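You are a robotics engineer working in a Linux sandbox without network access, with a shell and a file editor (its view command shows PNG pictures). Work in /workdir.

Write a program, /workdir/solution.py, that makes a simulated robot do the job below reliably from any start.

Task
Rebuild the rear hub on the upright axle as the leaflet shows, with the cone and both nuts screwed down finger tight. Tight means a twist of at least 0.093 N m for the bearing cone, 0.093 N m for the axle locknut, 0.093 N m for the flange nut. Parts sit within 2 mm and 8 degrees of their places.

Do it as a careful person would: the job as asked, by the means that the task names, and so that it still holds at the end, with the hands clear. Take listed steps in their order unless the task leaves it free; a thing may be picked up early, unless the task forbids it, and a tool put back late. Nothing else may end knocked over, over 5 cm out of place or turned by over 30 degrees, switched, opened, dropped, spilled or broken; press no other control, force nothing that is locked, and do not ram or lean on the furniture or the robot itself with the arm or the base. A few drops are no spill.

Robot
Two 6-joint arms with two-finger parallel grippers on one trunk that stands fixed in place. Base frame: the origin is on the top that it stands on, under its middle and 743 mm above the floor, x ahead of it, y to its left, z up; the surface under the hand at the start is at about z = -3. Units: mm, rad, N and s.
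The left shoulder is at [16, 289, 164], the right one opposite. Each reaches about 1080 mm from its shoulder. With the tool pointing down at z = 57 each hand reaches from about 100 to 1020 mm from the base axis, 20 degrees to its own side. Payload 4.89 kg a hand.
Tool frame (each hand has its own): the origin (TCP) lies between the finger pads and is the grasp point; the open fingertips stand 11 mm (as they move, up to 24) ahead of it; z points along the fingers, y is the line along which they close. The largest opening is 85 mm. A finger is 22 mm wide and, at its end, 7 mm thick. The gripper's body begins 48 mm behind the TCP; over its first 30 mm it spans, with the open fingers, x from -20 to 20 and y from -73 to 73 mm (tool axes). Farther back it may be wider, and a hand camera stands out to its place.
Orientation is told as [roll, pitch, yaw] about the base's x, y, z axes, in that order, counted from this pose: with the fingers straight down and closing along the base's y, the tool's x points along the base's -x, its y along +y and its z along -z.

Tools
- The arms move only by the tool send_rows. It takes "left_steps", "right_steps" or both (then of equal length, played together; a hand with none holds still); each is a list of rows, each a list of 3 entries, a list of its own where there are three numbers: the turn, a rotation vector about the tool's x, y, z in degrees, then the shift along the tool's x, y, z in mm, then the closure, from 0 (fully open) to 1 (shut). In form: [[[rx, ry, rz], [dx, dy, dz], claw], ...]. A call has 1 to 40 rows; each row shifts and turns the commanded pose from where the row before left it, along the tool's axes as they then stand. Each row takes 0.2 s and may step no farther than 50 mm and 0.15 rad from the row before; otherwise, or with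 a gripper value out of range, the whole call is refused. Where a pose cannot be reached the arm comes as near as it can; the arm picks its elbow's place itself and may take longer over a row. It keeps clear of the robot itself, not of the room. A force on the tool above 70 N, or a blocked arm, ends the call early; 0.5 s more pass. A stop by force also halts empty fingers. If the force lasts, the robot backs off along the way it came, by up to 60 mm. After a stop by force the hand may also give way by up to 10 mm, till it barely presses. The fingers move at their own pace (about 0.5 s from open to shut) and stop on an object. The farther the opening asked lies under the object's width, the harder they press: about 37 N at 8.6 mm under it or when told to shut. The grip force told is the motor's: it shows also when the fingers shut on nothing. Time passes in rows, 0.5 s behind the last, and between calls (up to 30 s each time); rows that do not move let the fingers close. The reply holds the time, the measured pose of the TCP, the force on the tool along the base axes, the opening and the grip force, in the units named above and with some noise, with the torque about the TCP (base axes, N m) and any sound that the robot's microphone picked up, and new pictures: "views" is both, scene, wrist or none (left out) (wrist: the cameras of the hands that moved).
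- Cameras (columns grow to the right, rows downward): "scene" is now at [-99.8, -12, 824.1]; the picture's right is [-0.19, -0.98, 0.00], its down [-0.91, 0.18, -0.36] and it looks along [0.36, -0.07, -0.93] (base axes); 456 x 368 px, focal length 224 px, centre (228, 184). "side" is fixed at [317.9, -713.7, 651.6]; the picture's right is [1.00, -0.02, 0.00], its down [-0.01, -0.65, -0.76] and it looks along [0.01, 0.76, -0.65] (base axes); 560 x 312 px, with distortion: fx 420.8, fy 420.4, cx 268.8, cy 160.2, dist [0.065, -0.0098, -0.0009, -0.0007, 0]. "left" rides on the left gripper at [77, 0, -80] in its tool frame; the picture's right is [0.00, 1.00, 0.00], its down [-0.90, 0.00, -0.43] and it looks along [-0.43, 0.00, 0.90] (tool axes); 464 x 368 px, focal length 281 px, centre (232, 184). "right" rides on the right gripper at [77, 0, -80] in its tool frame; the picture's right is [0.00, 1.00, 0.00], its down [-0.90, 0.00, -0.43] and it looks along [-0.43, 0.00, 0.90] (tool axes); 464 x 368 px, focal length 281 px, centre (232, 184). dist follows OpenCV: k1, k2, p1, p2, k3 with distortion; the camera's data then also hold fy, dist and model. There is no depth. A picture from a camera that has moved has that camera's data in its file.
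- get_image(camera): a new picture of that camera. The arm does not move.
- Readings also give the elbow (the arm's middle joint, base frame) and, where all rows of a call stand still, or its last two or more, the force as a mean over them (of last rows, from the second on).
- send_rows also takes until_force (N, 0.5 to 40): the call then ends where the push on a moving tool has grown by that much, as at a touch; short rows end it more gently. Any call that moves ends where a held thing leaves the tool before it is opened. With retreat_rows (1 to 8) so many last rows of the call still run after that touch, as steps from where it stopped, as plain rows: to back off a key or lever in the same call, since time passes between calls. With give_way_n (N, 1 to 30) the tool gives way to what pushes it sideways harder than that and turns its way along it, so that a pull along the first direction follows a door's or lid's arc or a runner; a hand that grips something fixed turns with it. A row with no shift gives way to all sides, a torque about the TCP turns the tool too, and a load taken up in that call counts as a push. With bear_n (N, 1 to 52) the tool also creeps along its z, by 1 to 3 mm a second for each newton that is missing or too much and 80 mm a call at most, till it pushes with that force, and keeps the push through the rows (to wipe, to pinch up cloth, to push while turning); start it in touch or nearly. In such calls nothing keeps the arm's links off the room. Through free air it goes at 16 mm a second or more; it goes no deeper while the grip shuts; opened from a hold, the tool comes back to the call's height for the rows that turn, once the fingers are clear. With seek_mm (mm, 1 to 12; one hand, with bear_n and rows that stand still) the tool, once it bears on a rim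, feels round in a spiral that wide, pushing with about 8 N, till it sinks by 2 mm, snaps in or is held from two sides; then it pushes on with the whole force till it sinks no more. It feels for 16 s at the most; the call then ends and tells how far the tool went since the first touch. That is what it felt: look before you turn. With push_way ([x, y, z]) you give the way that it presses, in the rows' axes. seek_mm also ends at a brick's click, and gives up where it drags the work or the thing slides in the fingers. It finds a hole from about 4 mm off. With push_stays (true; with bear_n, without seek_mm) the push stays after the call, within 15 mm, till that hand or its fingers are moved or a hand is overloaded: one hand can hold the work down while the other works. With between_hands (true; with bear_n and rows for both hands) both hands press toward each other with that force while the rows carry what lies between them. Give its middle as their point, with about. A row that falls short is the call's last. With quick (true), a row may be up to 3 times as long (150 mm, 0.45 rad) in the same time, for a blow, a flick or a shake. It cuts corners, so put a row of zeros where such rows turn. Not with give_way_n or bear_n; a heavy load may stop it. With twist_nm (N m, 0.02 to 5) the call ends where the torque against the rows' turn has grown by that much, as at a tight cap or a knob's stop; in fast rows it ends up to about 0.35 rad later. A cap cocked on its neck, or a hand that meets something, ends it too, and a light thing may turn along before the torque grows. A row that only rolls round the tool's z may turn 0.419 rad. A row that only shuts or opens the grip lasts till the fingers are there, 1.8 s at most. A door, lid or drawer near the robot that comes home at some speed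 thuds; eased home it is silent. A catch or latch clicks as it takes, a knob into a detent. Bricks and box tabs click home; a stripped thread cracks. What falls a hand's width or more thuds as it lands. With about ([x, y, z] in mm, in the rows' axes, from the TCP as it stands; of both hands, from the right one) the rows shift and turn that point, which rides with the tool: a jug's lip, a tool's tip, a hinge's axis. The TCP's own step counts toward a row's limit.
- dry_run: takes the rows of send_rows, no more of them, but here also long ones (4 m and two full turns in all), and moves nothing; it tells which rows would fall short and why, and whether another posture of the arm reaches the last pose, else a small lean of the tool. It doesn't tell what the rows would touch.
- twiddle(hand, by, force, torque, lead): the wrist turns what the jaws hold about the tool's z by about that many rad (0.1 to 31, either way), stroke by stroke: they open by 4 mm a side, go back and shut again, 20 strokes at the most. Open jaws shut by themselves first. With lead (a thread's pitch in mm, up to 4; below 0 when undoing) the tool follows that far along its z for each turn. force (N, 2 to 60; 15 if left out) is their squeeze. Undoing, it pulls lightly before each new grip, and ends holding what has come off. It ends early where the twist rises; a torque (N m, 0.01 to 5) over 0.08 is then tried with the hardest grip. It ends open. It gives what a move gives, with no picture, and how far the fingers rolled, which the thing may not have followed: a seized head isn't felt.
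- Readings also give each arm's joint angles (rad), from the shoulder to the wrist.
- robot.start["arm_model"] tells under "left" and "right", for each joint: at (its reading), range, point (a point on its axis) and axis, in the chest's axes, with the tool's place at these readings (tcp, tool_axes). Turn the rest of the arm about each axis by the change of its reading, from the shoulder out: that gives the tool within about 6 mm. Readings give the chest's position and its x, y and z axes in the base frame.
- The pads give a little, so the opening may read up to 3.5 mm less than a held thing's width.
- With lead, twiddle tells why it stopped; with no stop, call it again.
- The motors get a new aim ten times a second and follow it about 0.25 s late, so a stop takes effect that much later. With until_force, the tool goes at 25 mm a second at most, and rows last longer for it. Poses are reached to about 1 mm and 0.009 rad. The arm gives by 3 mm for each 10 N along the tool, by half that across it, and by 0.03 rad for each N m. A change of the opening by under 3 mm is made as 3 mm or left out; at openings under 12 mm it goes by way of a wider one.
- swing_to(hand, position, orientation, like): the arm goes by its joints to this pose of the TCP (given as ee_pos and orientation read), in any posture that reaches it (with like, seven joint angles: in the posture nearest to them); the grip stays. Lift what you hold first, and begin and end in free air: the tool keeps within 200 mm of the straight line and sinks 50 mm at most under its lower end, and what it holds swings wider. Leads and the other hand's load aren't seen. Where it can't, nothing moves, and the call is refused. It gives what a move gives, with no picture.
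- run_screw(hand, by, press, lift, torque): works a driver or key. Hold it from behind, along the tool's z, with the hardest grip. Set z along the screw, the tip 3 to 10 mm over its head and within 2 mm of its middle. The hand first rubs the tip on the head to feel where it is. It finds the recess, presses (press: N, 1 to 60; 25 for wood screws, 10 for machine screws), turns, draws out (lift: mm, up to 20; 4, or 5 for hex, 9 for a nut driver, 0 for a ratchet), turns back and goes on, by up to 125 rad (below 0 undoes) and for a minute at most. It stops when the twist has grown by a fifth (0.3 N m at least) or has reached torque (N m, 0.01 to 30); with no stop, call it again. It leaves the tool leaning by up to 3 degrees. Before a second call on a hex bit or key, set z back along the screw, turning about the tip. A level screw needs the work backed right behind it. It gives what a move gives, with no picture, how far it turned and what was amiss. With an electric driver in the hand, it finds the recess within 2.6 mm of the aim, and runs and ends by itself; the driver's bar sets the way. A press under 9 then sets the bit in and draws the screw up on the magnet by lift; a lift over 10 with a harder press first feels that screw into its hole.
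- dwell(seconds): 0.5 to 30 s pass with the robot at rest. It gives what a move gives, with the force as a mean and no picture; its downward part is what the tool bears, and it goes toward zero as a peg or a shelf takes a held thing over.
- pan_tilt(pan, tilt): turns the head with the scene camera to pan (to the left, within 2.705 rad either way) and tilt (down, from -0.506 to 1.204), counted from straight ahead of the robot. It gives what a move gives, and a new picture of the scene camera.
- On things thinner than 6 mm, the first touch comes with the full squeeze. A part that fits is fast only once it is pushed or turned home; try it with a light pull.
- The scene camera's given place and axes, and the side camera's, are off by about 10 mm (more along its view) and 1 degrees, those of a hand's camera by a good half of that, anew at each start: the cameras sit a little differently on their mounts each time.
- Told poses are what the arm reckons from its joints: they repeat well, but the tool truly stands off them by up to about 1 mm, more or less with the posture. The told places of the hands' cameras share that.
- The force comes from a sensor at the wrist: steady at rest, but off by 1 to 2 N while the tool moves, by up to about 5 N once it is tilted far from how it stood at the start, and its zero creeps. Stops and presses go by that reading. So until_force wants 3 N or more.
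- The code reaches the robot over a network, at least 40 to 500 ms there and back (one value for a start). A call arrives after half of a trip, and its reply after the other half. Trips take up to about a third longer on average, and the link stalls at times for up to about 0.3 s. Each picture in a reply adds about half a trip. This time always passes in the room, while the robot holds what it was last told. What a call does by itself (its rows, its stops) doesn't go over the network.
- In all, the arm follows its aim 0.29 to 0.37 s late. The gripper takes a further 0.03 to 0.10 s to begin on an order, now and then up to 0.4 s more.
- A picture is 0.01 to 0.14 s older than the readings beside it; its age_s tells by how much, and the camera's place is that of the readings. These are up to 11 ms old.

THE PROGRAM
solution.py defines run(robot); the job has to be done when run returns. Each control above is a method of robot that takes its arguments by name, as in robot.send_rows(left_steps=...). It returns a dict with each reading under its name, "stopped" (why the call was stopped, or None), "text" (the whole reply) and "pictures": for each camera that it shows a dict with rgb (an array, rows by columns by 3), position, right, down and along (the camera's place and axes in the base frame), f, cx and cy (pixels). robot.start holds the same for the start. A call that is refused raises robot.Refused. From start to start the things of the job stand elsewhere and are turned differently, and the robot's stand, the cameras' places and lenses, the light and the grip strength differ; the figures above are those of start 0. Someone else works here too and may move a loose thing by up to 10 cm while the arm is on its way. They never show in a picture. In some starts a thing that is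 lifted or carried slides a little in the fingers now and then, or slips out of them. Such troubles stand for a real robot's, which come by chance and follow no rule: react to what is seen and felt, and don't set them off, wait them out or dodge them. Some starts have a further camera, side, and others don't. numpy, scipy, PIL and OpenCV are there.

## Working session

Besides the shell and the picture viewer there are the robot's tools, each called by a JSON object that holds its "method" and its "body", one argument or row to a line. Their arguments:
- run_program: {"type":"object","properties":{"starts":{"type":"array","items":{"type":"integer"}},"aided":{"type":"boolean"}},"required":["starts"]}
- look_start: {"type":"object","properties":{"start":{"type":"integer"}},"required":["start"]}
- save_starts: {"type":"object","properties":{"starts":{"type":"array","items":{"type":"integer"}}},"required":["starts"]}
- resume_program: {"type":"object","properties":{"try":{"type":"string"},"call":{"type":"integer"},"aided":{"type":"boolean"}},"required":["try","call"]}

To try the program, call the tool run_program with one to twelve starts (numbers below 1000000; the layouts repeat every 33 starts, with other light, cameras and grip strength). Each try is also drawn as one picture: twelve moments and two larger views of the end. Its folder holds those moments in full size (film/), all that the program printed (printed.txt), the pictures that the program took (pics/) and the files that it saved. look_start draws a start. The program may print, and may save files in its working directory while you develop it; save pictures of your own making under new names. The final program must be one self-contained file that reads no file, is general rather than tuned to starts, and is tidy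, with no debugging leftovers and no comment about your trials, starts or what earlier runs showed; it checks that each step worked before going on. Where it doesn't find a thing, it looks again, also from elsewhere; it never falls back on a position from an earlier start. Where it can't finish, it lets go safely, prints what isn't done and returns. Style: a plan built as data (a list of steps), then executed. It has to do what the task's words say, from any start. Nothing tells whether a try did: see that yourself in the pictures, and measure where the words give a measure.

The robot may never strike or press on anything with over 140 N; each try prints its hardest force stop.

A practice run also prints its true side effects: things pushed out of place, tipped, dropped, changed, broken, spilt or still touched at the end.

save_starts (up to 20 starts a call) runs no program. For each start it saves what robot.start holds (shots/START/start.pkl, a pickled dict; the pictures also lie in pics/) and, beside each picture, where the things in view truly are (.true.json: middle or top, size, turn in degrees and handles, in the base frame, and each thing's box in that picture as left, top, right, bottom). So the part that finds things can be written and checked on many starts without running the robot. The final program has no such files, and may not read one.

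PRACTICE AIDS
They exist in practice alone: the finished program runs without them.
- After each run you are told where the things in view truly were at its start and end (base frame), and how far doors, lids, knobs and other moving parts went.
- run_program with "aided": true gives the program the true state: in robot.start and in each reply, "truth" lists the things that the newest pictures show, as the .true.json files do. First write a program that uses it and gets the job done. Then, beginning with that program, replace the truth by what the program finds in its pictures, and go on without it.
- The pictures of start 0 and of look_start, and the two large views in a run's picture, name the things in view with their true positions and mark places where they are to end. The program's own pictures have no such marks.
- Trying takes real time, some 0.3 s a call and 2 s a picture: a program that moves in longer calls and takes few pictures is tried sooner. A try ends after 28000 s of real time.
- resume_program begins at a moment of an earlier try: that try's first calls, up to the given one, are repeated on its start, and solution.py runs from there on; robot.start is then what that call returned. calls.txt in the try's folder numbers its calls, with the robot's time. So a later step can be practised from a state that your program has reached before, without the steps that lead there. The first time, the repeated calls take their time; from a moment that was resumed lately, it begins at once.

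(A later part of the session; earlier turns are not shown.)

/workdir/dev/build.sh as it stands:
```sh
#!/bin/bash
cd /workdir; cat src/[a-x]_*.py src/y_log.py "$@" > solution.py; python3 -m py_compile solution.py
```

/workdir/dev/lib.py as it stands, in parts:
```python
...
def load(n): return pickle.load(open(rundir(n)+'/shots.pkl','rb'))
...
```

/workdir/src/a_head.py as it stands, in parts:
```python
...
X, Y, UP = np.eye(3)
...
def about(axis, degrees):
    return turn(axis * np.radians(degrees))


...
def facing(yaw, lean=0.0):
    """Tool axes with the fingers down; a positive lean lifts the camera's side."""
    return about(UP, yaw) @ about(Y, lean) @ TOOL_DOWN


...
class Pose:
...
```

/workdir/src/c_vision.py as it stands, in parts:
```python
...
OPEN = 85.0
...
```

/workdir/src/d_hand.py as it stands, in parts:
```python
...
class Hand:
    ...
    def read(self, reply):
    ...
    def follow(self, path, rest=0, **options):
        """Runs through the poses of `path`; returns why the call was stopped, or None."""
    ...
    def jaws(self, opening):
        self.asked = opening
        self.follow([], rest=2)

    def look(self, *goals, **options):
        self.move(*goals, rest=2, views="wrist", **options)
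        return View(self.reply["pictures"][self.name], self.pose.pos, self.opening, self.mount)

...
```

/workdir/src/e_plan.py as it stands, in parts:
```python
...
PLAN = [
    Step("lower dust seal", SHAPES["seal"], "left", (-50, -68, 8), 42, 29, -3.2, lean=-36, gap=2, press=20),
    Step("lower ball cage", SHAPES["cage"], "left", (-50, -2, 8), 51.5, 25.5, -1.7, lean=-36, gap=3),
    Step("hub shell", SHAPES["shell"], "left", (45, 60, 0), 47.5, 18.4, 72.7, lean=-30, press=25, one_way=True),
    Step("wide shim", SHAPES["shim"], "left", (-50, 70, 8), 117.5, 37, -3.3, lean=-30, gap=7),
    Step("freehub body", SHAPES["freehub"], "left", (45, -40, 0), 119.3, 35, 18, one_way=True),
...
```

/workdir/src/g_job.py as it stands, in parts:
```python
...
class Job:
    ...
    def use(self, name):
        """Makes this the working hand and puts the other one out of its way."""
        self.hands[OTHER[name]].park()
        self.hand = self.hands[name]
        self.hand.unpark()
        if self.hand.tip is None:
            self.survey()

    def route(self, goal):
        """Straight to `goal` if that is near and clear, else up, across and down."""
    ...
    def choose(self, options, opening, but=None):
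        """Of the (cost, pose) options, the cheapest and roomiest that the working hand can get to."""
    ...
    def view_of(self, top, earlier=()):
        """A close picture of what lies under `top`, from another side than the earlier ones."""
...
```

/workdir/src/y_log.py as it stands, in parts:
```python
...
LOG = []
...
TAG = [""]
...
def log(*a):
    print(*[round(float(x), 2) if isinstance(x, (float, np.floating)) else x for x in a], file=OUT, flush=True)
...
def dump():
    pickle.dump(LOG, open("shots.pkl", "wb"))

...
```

View /workdir/runs/019_start5/film.png

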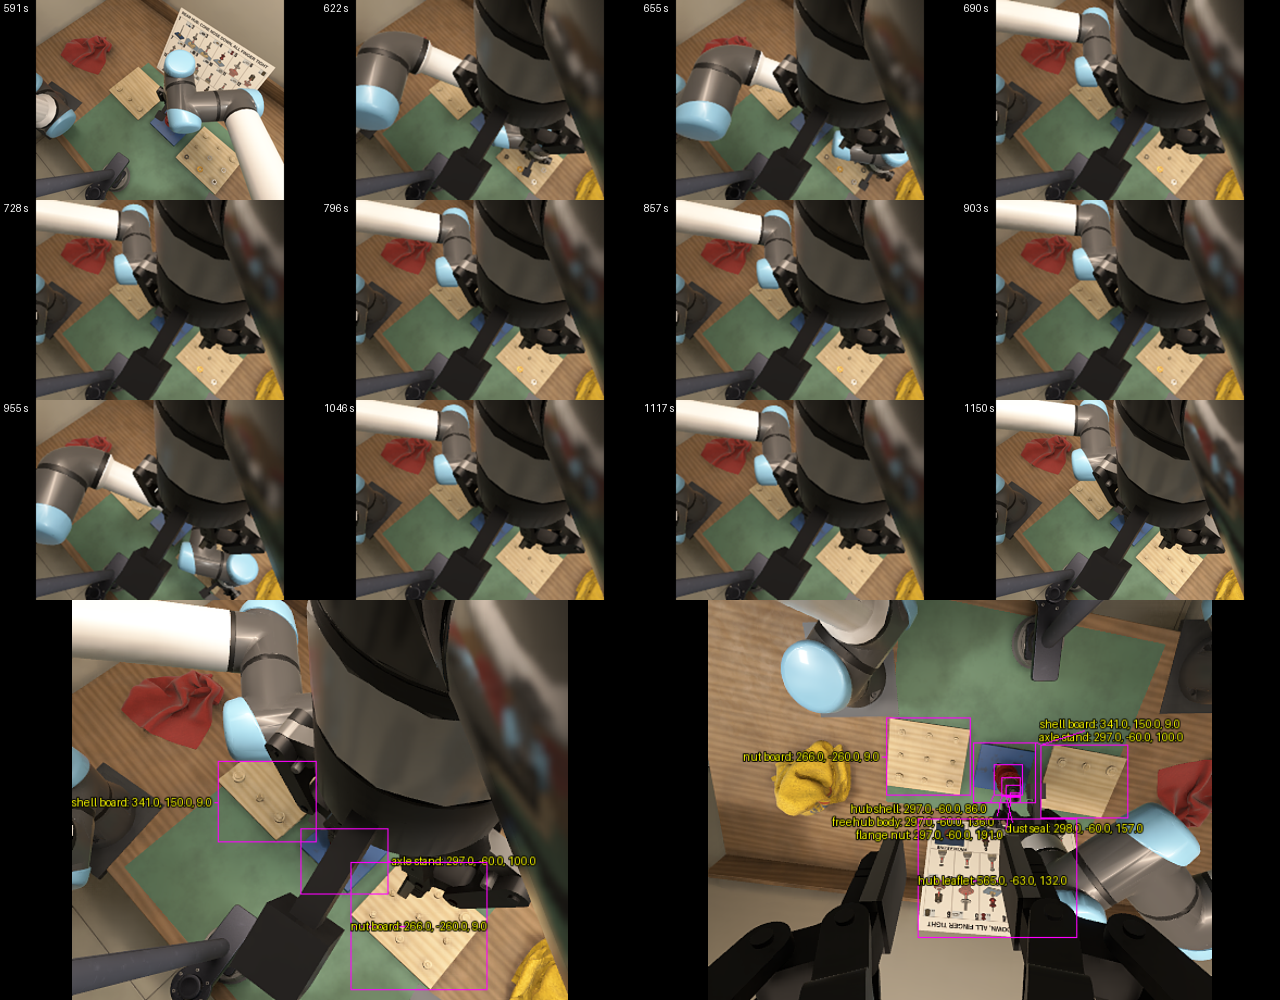

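```bash
cd /workdir && tail -22 runs/019_start5/calls.txt | cut -c1-150; cat > dev/e9.py <<'E'

def run(robot):
    job=Job(robot); h=job.hands['left']; h.jaws(0)
    def yaw(): return [t['yaw'] for t in h.reply['truth'] if t['name']=='flange nut']
    for way,n in ((-1,24),(1,22)):
      for i in range(n):
        h.follow([Pose(h.aim.pos,about(UP,way*(1.0 if way<0 else 2))@h.aim.rot)],rest=3,views='wrist')
        print(round(h.yaw(h.pose),1),h.torque[2],yaw(),h.opening,end=' | ')
        if abs(h.torque[2])>0.33 and way<0: break
      print()
E
dev/build.sh dev/e9.py
```

```text
315 966.8 s send_rows
316 968.2 s send_rows
317 970.1 s send_rows
318 970.3 s dry_run
319 975.0 s send_rows
320 976.9 s send_rows
321 978.1 s send_rows
322 980.3 s send_rows
323 981.9 s send_rows
324 983.1 s send_rows
325 1046.0 s twiddle
326 1047.2 s send_rows
327 1116.6 s twiddle
328 1117.8 s send_rows
329 1138.7 s twiddle
330 1139.8 s send_rows
331 1141.1 s send_rows
332 1142.7 s send_rows
333 1144.1 s send_rows
334 1147.5 s send_rows
335 1148.8 s send_rows
336 1150.2 s send_rows
```

{"method": "resume_program", "body": {
  "try": "019_start5",
  "call": 329,
  "aided": true
}}

```text
start 5: the program ran to its end; ended at 1216 s after 47 calls; force stops 0; side effects: wh axle nut is still touched; picture: runs/020_start5/film.png
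truly, at the start (base frame, mm): hub shell middle [397.0, 200.0, 48.0], turned -101.0 degrees; freehub body middle [163.0, 106.0, 17.0], turned 68.0 degrees; wide shim middle [305.0, 228.0, 17.0], turned -101.0 degrees; ball cage middle [291.0, 157.0, 19.0], turned -101.0 degrees; dust seal middle [279.0, 93.0, 19.0], turned -101.0 degrees; ball cage middle [336.0, -203.0, 19.0], turned -99.0 degrees; dust seal middle [315.0, -337.0, 19.0], turned -99.0 degrees; axle spacer middle [277.0, -193.0, 20.0], turned -99.0 degrees; thin washer middle [266.0, -260.0, 17.0], turned -99.0 degrees; thin washer middle [256.0, -328.0, 17.0], turned -99.0 degrees; serrated washer middle [207.0, -251.0, 17.0], turned -99.0 degrees; bearing cone middle [160.0, -133.0, 8.0], turned 121.0 degrees; axle locknut middle [218.0, -184.0, 19.0], turned -99.0 degrees; flange nut middle [197.0, -318.0, 22.0], turned -99.0 degrees; hub leaflet middle [565.0, -63.0, 132.0], turned -97.0 degrees; nut board middle [266.0, -260.0, 9.0], turned -99.0 degrees
truly, at the end (base frame, mm): hub shell middle [297.0, -60.0, 86.0], turned 129.0 degrees; freehub body middle [297.0, -60.0, 136.0], turned 59.0 degrees; wide shim middle [296.0, -60.0, 117.0], turned 158.0 degrees; dust seal middle [298.0, -60.0, 157.0], turned -111.0 degrees; axle spacer middle [297.0, -60.0, 170.0], turned -119.0 degrees; thin washer middle [297.0, -61.0, 175.0], turned 173.0 degrees; thin washer middle [297.0, -60.0, 176.0], turned 165.0 degrees; serrated washer middle [297.0, -61.0, 184.0], turned -114.0 degrees; bearing cone middle [297.0, -60.0, 157.0], turned 48.0 degrees; axle locknut middle [297.0, -60.0, 180.0], turned 164.0 degrees; flange nut middle [297.0, -60.0, 191.0], turned -101.0 degrees; axle stand middle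 [297.0, -60.0, 100.0], turned -100.0 degrees; hub leaflet middle [565.0, -63.0, 132.0], turned -97.0 degrees; nut board middle [266.0, -260.0, 9.0], turned -99.0 degrees; shell board middle [341.0, 150.0, 9.0], turned -101.0 degrees
-1.0 0.04 [-121.0] 14.8 | -1.9 0.07 [-121.0] 15.2 | -2.8 0.06 [-122.0] 15.2 | -3.7 0.08 [-123.0] 15.2 | -4.9 0.1 [-123.0] 15.2 | -5.8 0.08 [-124.0] 15.2 | -6.7 0.07 [-125.0] 15.2 | -7.8 0.07 [-126.0] 15.2 | -8.7 0.1 [-127.0] 15.2 | -9.8 0.09 [-128.0] 15.2 | -10.7 0.09 [-129.0] 15.2 | -11.8 0.08 [-130.0] 15.2 | -12.6 0.08 [-131.0] 15.2 | -13.8 0.09 [-132.0] 15.2 | -14.7 0.1 [-133.0] 15.2 | -15.8 0.11 [-133.0] 15.2 | -16.7 0.07 [-134.0] 15.2 | -18.0 0.11 [-135.0] 15.2 | -18.8 0.08 [-136.0] 15.2 | -19.7 0.09 [-137.0] 15.2 | -20.7 0.09 [-138.0] 15.2 | -21.7 0.09 [-139.0] 15.2 | -23.0 0.12 [-140.0] 15.2 | -23.8 0.1 [-141.0] 15.2 | 
-22.3 0.04 [-141.0] 15.2 | -20.2 -0.06 [-141.0] 15.2 | -18.2 -0.06 [-140.0] 15.2 | -16.2 -0.07 [-138.0] 15.2 | -14.2 -0.06 [-136.0] 15.2 | -12.3 -0.07 [-134.0] 15.2 | -10.4 -0.05 [-132.0] 15.2 | -8.2 -0.08 [-130.0] 15.2 | -6.2 -0.05 [-128.0] 15.2 | -4.3 -0.05 [-126.0] 15.2 | -2.3 -0.05 [-124.0] 15.2 | -0.2 -0.05 [-122.0] 15.2 | 1.9 -0.02 [-120.0] 15.2 | 3.9 0.02 [-117.0] 15.2 | 6.0 -0.01 [-115.0] 15.2 | 8.0 -0.02 [-113.0] 15.2 | 10.1 -0.01 [-111.0] 15.2 | 11.8 -0.01 [-109.0] 15.2 | 14.1 -0.01 [-107.0] 15.2 | 15.8 -0.01 [-105.0] 15.2 | 17.8 -0.01 [-103.0] 15.2 | 19.9 -0.01 [-101.0] 15.2 |
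```

```bash
cd /workdir && cat > dev/e9.py <<'E'

def run(robot):
    job=Job(robot); h=job.hands['left']
    z=[]
    for i in range(6): h.follow([],rest=3); z.append(h.torque[2])
    print('zero',z)
    z=[]
    for i in range(4): h.read(robot.dwell(seconds=2)); z.append(h.torque[2])
    print('dwell',z, h.reply['left_wrist_torque'])
    h.jaws(0)
    def yaw(): return [t['yaw'] for t in h.reply['truth'] if t['name'] in('flange nut','axle locknut','bearing cone')]
    for way,n in ((-1,28),(1,20)):
      for i in range(n):
        h.follow([Pose(h.aim.pos,about(UP,way*(4.0 if way<0 else 6))@h.aim.rot)],rest=3,views='wrist')
        print(round(h.yaw(h.pose)),h.torque[2],yaw(),h.opening,'heard' in h.reply['text'],end=' | ')
        if abs(h.torque[2])>0.4 and way<0: break
      print()
E
dev/build.sh dev/e9.py
```

```text
(no output)
```

{"method": "resume_program", "body": {
  "try": "019_start5",
  "call": 329,
  "aided": true
}}

```text
start 5: the program ran to its end; ended at 1239 s after 59 calls; force stops 0; side effects: wh axle nut is still touched; picture: runs/021_start5/film.png
truly, at the start (base frame, mm): hub shell middle [397.0, 200.0, 48.0], turned -101.0 degrees; freehub body middle [163.0, 106.0, 17.0], turned 68.0 degrees; wide shim middle [305.0, 228.0, 17.0], turned -101.0 degrees; ball cage middle [291.0, 157.0, 19.0], turned -101.0 degrees; dust seal middle [279.0, 93.0, 19.0], turned -101.0 degrees; ball cage middle [336.0, -203.0, 19.0], turned -99.0 degrees; dust seal middle [315.0, -337.0, 19.0], turned -99.0 degrees; axle spacer middle [277.0, -193.0, 20.0], turned -99.0 degrees; thin washer middle [266.0, -260.0, 17.0], turned -99.0 degrees; thin washer middle [256.0, -328.0, 17.0], turned -99.0 degrees; serrated washer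 middle [207.0, -251.0, 17.0], turned -99.0 degrees; bearing cone middle [160.0, -133.0, 8.0], turned 121.0 degrees; axle locknut middle [218.0, -184.0, 19.0], turned -99.0 degrees; flange nut middle [197.0, -318.0, 22.0], turned -99.0 degrees; hub leaflet middle [565.0, -63.0, 132.0], turned -97.0 degrees; nut board middle [266.0, -260.0, 9.0], turned -99.0 degrees
truly, at the end (base frame, mm): hub shell middle [297.0, -60.0, 86.0], turned 128.0 degrees; freehub body middle [297.0, -60.0, 136.0], turned 58.0 degrees; wide shim middle [296.0, -60.0, 117.0], turned 156.0 degrees; dust seal middle [298.0, -60.0, 157.0], turned -112.0 degrees; axle spacer middle [297.0, -60.0, 170.0], turned -121.0 degrees; thin washer middle [297.0, -61.0, 175.0], turned 171.0 degrees; thin washer middle [297.0, -60.0, 176.0], turned 164.0 degrees; serrated washer middle [297.0, -60.0, 184.0], turned -118.0 degrees; bearing cone middle [297.0, -60.0, 157.0], turned 46.0 degrees; axle locknut middle [297.0, -60.0, 180.0], turned 160.0 degrees; flange nut middle [297.0, -60.0, 191.0], turned -53.0 degrees; axle stand middle [297.0, -60.0, 100.0], turned -100.0 degrees; hub leaflet middle [565.0, -63.0, 132.0], turned -97.0 degrees; nut board middle [266.0, -260.0, 9.0], turned -99.0 degrees; shell board middle [341.0, 150.0, 9.0], turned -101.0 degrees
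zero [np.float64(0.01), np.float64(0.01), np.float64(0.0), np.float64(0.0), np.float64(0.01), np.float64(0.01)]
dwell [np.float64(0.0), np.float64(0.0), np.float64(0.01), np.float64(0.0)] [0.07, 0.0, 0.0]
-4 0.09 [53.0, 172.0, -123.0] 15.2 False | -8 0.08 [53.0, 171.0, -126.0] 15.2 False | -12 0.09 [52.0, 168.0, -129.0] 15.2 False | -16 0.1 [51.0, 166.0, -132.0] 15.5 False | -20 0.12 [50.0, 165.0, -133.0] 16.0 False | -24 0.08 [49.0, 164.0, -134.0] 16.0 False | -28 0.1 [49.0, 163.0, -135.0] 16.5 False | -32 0.11 [48.0, 163.0, -136.0] 16.8 False | -36 0.08 [48.0, 162.0, -136.0] 16.8 False | -40 0.09 [48.0, 162.0, -137.0] 17.2 False | -44 0.05 [47.0, 161.0, -137.0] 17.2 False | -48 0.07 [47.0, 161.0, -137.0] 17.2 False | -52 0.06 [47.0, 161.0, -137.0] 17.2 False | -56 0.02 [47.0, 161.0, -137.0] 17.2 False | -60 -0.04 [47.0, 161.0, -137.0] 16.8 False | -64 -0.02 [47.0, 161.0, -137.0] 16.5 False | -68 -0.04 [47.0, 161.0, -137.0] 16.0 False | -72 -0.09 [47.0, 162.0, -137.0] 15.5 False | -76 0.05 [48.0, 162.0, -136.0] 14.8 False | -80 0.11 [47.0, 161.0, -138.0] 15.2 False | -84 0.12 [46.0, 160.0, -139.0] 15.5 False | -88 0.11 [45.0, 159.0, -140.0] 16.0 False | -92 0.09 [45.0, 158.0, -141.0] 16.5 False | -96 0.1 [44.0, 157.0, -141.0] 16.8 False | -100 0.09 [44.0, 157.0, -142.0] 16.8 False | -104 0.09 [44.0, 156.0, -142.0] 17.2 False | -108 0.08 [44.0, 156.0, -142.0] 17.2 False | -112 0.05 [44.0, 156.0, -143.0] 17.2 False | 
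-106 0.0 [44.0, 156.0, -143.0] 17.2 False | -100 0.02 [44.0, 156.0, -142.0] 16.8 False | -94 0.06 [44.0, 156.0, -143.0] 16.5 False | -88 0.09 [44.0, 156.0, -143.0] 15.5 False | -82 -0.04 [44.0, 156.0, -142.0] 14.8 False | -76 -0.09 [44.0, 157.0, -139.0] 15.2 False | -70 -0.07 [45.0, 159.0, -133.0] 15.2 False | -64 -0.07 [46.0, 159.0, -126.0] 15.2 False | -58 -0.02 [46.0, 159.0, -120.0] 15.2 False | -52 -0.01 [46.0, 159.0, -114.0] 15.2 False | -46 -0.02 [46.0, 160.0, -108.0] 15.2 False | -40 -0.01 [46.0, 160.0, -101.0] 15.2 False | -34 -0.01 [46.0, 160.0, -95.0] 15.2 False | -28 -0.01 [46.0, 160.0, -89.0] 15.2 False | -22 -0.03 [46.0, 160.0, -83.0] 15.2 False | -16 0.0 [46.0, 160.0, -77.0] 15.2 False | -10 0.0 [46.0, 160.0, -71.0] 15.2 False | -4 0.0 [46.0, 160.0, -65.0] 15.2 False | 2 0.0 [46.0, 160.0, -59.0] 15.2 False | 8 0.0 [46.0, 160.0, -53.0] 15.2 False |
```

```bash
cd /workdir && sed -n '11,40p' runs/021_start5/log.txt | cut -c1-140; python3 -c "
import pickle
d=pickle.load(open('shots/5/start.pkl','rb'))
print(list(d)); print(d['text'][:1500])"; grep -h "rolled" runs/01[45]_start5/log.txt | cut -c1-250; grep -h "^held" runs/01[1-5]*/log.txt | head -3; for r in runs/013_start4 runs/013_start21 runs/013_start5; do grep -B1 "^held" $r/log.txt | grep "#" | sed 's/.* o / /' | tr '\n' ';'; echo; done
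```

```text
   # 9 l 1154.9 [297.6 -59.8 212.9] F [-0.2 -0.7  0.1] Tz 0.01 o 24.5 0.1
   # 10 l 1157.5 [297.6 -59.8 212.9] F [ 0.  -0.5  0.1] Tz 0.0 o 24.5 0.0
   # 11 l 1158.9 [297.6 -59.8 213. ] F [ 0.1 -0.5  0. ] Tz -0.02 o 15.2 21.5
   # 12 l 1160.5 [297.6 -59.8 213. ] F [-0.1 -0.1  0.5] Tz 0.09 o 15.2 21.6
   # 13 l 1162.1 [297.6 -59.9 213. ] F [ 0.4 -1.5  0.7] Tz 0.08 o 15.2 21.9
   # 14 l 1163.8 [297.6 -59.9 213. ] F [-0.1 -0.3  0.3] Tz 0.09 o 15.2 21.7
   # 15 l 1165.5 [297.7 -60.  212.9] F [-0.2 -0.3  0.7] Tz 0.1 o 15.5 21.5
   # 16 l 1167.1 [297.7 -60.  212.9] F [ 0.  -0.4  0.2] Tz 0.12 o 16.0 21.6
   # 17 l 1168.8 [297.7 -60.1 212.9] F [-0.1 -0.7  0.5] Tz 0.08 o 16.0 21.5
   # 18 l 1170.4 [297.7 -60.1 212.9] F [ 0.2 -0.4  0.6] Tz 0.1 o 16.5 21.8
   # 19 l 1172.1 [297.7 -60.2 212.9] F [ 0.  -0.8  0. ] Tz 0.11 o 16.8 21.8
   # 20 l 1173.7 [297.7 -60.2 212.9] F [ 0.  -0.8  0.2] Tz 0.08 o 16.8 22.1
   # 21 l 1175.4 [297.7 -60.3 212.9] F [ 0.2 -0.9  1.1] Tz 0.09 o 17.2 21.2
   # 22 l 1177.0 [297.7 -60.3 212.8] F [-0.2 -0.5  0.7] Tz 0.05 o 17.2 21.9
   # 23 l 1178.7 [297.4 -60.1 212.8] F [-1.   0.8  0.6] Tz 0.07 o 17.2 21.9
   # 24 l 1180.4 [297.5 -60.3 212.8] F [ 0.4 -0.3  0.3] Tz 0.06 o 17.2 21.6
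   # 25 l 1182.0 [297.4 -60.3 212.8] F [ 0.3 -0.2  0.2] Tz 0.02 o 17.2 21.9
   # 26 l 1183.7 [297.4 -60.3 212.8] F [-0.1 -0.5  0.4] Tz -0.04 o 16.8 22.0
   # 27 l 1185.3 [297.2 -60.5 212.7] F [-0.2 -0.4  0.4] Tz -0.02 o 16.5 21.6
   # 28 l 1187.0 [297.2 -60.5 212.7] F [ 0.2  0.  -0.2] Tz -0.04 o 16.0 21.7
   # 29 l 1188.7 [297.2 -60.5 212.7] F [ 0.1 -0.4  0.3] Tz -0.09 o 15.5 22.0
   # 30 l 1190.3 [297.2 -60.4 212.7] F [-2.5 -2.3  0.2] Tz 0.05 o 14.8 21.3
   # 31 l 1192.0 [297.2 -60.4 212.7] F [-2.9 -2.7  0.3] Tz 0.11 o 15.2 21.6
   # 32 l 1193.7 [297.1 -60.4 212.7] F [-2.6 -2.2  0.4] Tz 0.12 o 15.5 21.6
   # 33 l 1195.3 [297.1 -60.1 212.7] F [-3.4 -1.8  1. ] Tz 0.11 o 16.0 21.6
   # 34 l 1197.0 [297.1 -60.1 212.6] F [-0.5 -0.6  0.2] Tz 0.09 o 16.5 21.7
   # 35 l 1198.7 [297.1 -60.1 212.6] F [-0.3 -1.4  0.4] Tz 0.1 o 16.8 21.4
   # 36 l 1200.3 [297.1 -60.1 212.6] F [ 0.  -1.   0.7] Tz 0.09 o 16.8 21.8
   # 37 l 1202.0 [297.1 -60.1 212.6] F [ 0.  -0.9  0.3] Tz 0.09 o 17.2 21.8
   # 38 l 1203.6 [297.1 -60.1 212.6] F [-0.4 -0.5  0.7] Tz 0.08 o 17.2 21.9
['stopped', 'text', 'clock', 'left_ee_pos', 'left_orientation', 'left_wrist_force', 'left_wrist_torque', 'left_opening', 'left_finger_force', 'left_joint angles', 'left_elbow', 'right_ee_pos', 'right_orientation', 'right_wrist_force', 'right_wrist_torque', 'right_opening', 'right_finger_force', 'right_joint angles', 'right_elbow', 'chest position', 'chest axes', 'pictures', 'arm_model']
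clock: 0.0
left_ee_pos: [559.0, 46.5, 310.5]
left_orientation: [0.002, 0.002, 0.0]
left_wrist_force: [0.0, -0.2, -0.1]
left_wrist_torque: [0.02, -0.01, -0.01]
left_opening: 85.2
left_finger_force: 0.0
left_joint angles: [0.426, 0.281, 0.0, 1.34, 1.62, 1.571, 0.426]
left_elbow: [163.9, 365.1, 572.0]
right_ee_pos: [447.6, -338.7, 283.8]
right_orientation: [-0.002, 0.0, -0.003]
right_wrist_force: [-0.1, -0.2, -0.2]
right_wrist_torque: [0.04, -0.02, 0.0]
right_opening: 85.2
right_finger_force: 0.1
right_joint angles: [-0.138, -0.278, 0.0, 1.969, 1.691, 1.573, -0.134]
right_elbow: [-54.0, -396.9, 572.9]
chest position: [-0.1, 0.0, 164.0]
chest axes: [[1.0, 0.0001, 0.0], [-0.0001, 1.0, 0.0], [0.0, 0.0, 1.0]]
   # 154 r 401.7 [297.8 -60.9 225.1] F [-0.4 -0.1  0.1] Tz -0.01 o 0.0 17.9 fingers rolled: 1.92 strokes: 2 stopped: the grip shut on nothing
fingers rolled: 1.92
   # 156 r 405.2 [297.8 -60.9 225.1] F [-0.3  0.1  0. ] Tz -0.01 o 0.0 18.2 fingers rolled: 0.0 strokes: 0 stopped: the jaws are shut, and hold nothing
fingers rolled: 0.0
   # 157 r 417.2 [297.6 -60.7 185.4] F [-0.5 -0.1 -0.1] Tz -0.01 o 25.5 0.0 fingers rolled: 6.004 strokes: 4
   # 159 r 479.6 [297.7 -60.9 182.5] F [ 0.  -0.3  0.1] Tz -0.01 o 25.5 0.1 fingers rolled: 17.977 strokes: 7
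   # 161 r 513.2 [297.9 -60.5 182.1] F [-0.4 -0.2 -0.3] Tz -0.01 o 25.5 0.0 fingers rolled: 3.176 strokes: 4 stopped: the twist at the wrist rose to the torque asked for
held [ 2.69  0.06 22.46] 30.0
held [ 3.06 -0.48 22.49] 26.4
held [ 0.98 -0.22 95.24] 18.8
 29.9 40.3; 26.5 39.9; 18.7 32.8;
 30.0 23.4;
 30.0 18.5; 25.5 21.3; 18.5 17.1; 36.8 21.2; 34.5 21.8; 26.5 18.5; 8.8 0.0;
```

```bash
cd /workdir && cat > dev/e9.py <<'E'

def run(robot):
    job=Job(robot); h=job.hands['left']
    h.jaws(0)
    def yaw(): return [int(t['yaw']) for t in h.reply['truth'] if t['name'] in('flange nut','axle locknut','bearing cone')]
    def go(by,n,**k):
        s=h.follow([Pose(h.aim.pos,about(UP,by*i/n)@h.aim.rot) for i in range(1,n+1)],views='wrist',**k)
        print(round(h.yaw(h.pose)),h.torque[2],yaw(),h.opening,s or '',end=' | ')
    for i in range(12): go(-8,24)
    print()
    for i in range(4): go(0,10)
    print()
    for i in range(12): go(8,24)
E
dev/build.sh dev/e9.py
```

```text
(no output)
```

{"method": "resume_program", "body": {
  "try": "019_start5",
  "call": 329,
  "aided": true
}}

```text
start 5: the program ran to its end; ended at 1288 s after 29 calls; force stops 0; side effects: wh axle nut is still touched; picture: runs/022_start5/film.png
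truly, at the start (base frame, mm): hub shell middle [397.0, 200.0, 48.0], turned -101.0 degrees; freehub body middle [163.0, 106.0, 17.0], turned 68.0 degrees; wide shim middle [305.0, 228.0, 17.0], turned -101.0 degrees; ball cage middle [291.0, 157.0, 19.0], turned -101.0 degrees; dust seal middle [279.0, 93.0, 19.0], turned -101.0 degrees; ball cage middle [336.0, -203.0, 19.0], turned -99.0 degrees; dust seal middle [315.0, -337.0, 19.0], turned -99.0 degrees; axle spacer middle [277.0, -193.0, 20.0], turned -99.0 degrees; thin washer middle [266.0, -260.0, 17.0], turned -99.0 degrees; thin washer middle [256.0, -328.0, 17.0], turned -99.0 degrees; serrated washer middle [207.0, -251.0, 17.0], turned -99.0 degrees; bearing cone middle [160.0, -133.0, 8.0], turned 121.0 degrees; axle locknut middle [218.0, -184.0, 19.0], turned -99.0 degrees; flange nut middle [197.0, -318.0, 22.0], turned -99.0 degrees; hub leaflet middle [565.0, -63.0, 132.0], turned -97.0 degrees; nut board middle [266.0, -260.0, 9.0], turned -99.0 degrees
truly, at the end (base frame, mm): hub shell middle [297.0, -60.0, 86.0], turned 138.0 degrees; freehub body middle [297.0, -60.0, 136.0], turned 69.0 degrees; wide shim middle [296.0, -60.0, 117.0], turned 167.0 degrees; dust seal middle [298.0, -60.0, 157.0], turned -101.0 degrees; axle spacer middle [297.0, -60.0, 170.0], turned -109.0 degrees; thin washer middle [297.0, -61.0, 175.0], turned -175.0 degrees; thin washer middle [297.0, -60.0, 176.0], turned 178.0 degrees; serrated washer middle [297.0, -61.0, 184.0], turned -100.0 degrees; bearing cone middle [297.0, -60.0, 157.0], turned 58.0 degrees; axle locknut middle [297.0, -60.0, 180.0], turned 178.0 degrees; flange nut middle [297.0, -60.0, 191.0], turned -61.0 degrees; axle stand middle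 [297.0, -60.0, 100.0], turned -100.0 degrees; hub leaflet middle [565.0, -63.0, 132.0], turned -97.0 degrees; nut board middle [266.0, -260.0, 9.0], turned -99.0 degrees; shell board middle [341.0, 150.0, 9.0], turned -101.0 degrees
-8 0.08 [51, 169, -126] 15.2  | -16 0.17 [47, 163, -133] 15.2  | -23 0.2 [43, 157, -140] 15.5  | -31 0.12 [39, 151, -146] 15.5  | -39 0.2 [36, 147, -150] 16.0  | -47 0.13 [34, 144, -154] 16.5  | -55 0.14 [32, 142, -156] 16.8  | -63 0.11 [32, 141, -157] 17.2  | -71 0.05 [32, 141, -157] 17.2  | -79 0.01 [32, 141, -157] 16.8  | -87 -0.04 [32, 141, -157] 16.0  | -95 -0.03 [32, 141, -156] 15.2  | 
-95 -0.05 [32, 141, -156] 15.2  | -95 -0.06 [32, 142, -156] 15.2  | -95 -0.03 [32, 142, -156] 15.2  | -95 -0.05 [32, 142, -156] 15.2  | 
-87 -0.11 [36, 147, -150] 15.2  | -79 -0.1 [41, 154, -143] 15.5  | -72 -0.08 [46, 161, -135] 15.5  | -64 -0.09 [51, 167, -127] 15.5  | -56 -0.08 [55, 173, -118] 15.2  | -48 -0.08 [58, 177, -110] 15.2  | -40 -0.03 [58, 177, -101] 15.2  | -32 -0.03 [58, 177, -93] 15.2  | -24 -0.03 [58, 178, -85] 15.2  | -16 -0.02 [58, 178, -77] 15.2  | -8 -0.03 [58, 178, -69] 15.2  | 0 -0.01 [58, 178, -61] 15.2  |
```

```bash
cd /workdir && cat > dev/e10.py <<'E'

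def run(robot):
  try:
    job=Job(robot); T={t['name']:t for t in robot.start['truth']}
    for name,idx in (('right',(2,4)),('left',(6,))):
        TAG[0]='survey'; job.use(name); h=job.hand
        if name=='left':
            TAG[0]='scan'
            for x,y,z in ((400,230,330),(400,-230,330),(190,-190,290),(190,0,290),(190,170,290)):
                try: h.look(*job.route(job.choose([(0,Pose(np.array([x,y,z],float),facing(yaw))) for yaw in (0,30,-30)],OPEN)))
                except Trouble as e: log('no scan',x,y,e)
        for i in idx:
            step=PLAN[i]
            for again in range(2):
                for s in LOG:
                    for t in s['truth']: T[t['name']]=t
                for st in (PLAN[2],PLAN[4],PLAN[6]):
                    if st.name in T: job.bench.places[st]=Pose(np.array(T[st.name]['centre'])-st.shape.centre)
                c=np.array(T[step.name]['centre'])
                if again and np.linalg.norm(c-old)<5: break
                old=c; TAG[0]=step.name; log('=====',step.name,c); views=[]
                try:
                    for _ in range(3): views.append(job.view_of(c+step.shape.height/2*UP,views))
                except Trouble as e: print('trouble',e)
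  finally: dump()
E
dev/build.sh dev/e10.py
```

```text
(no output)
```

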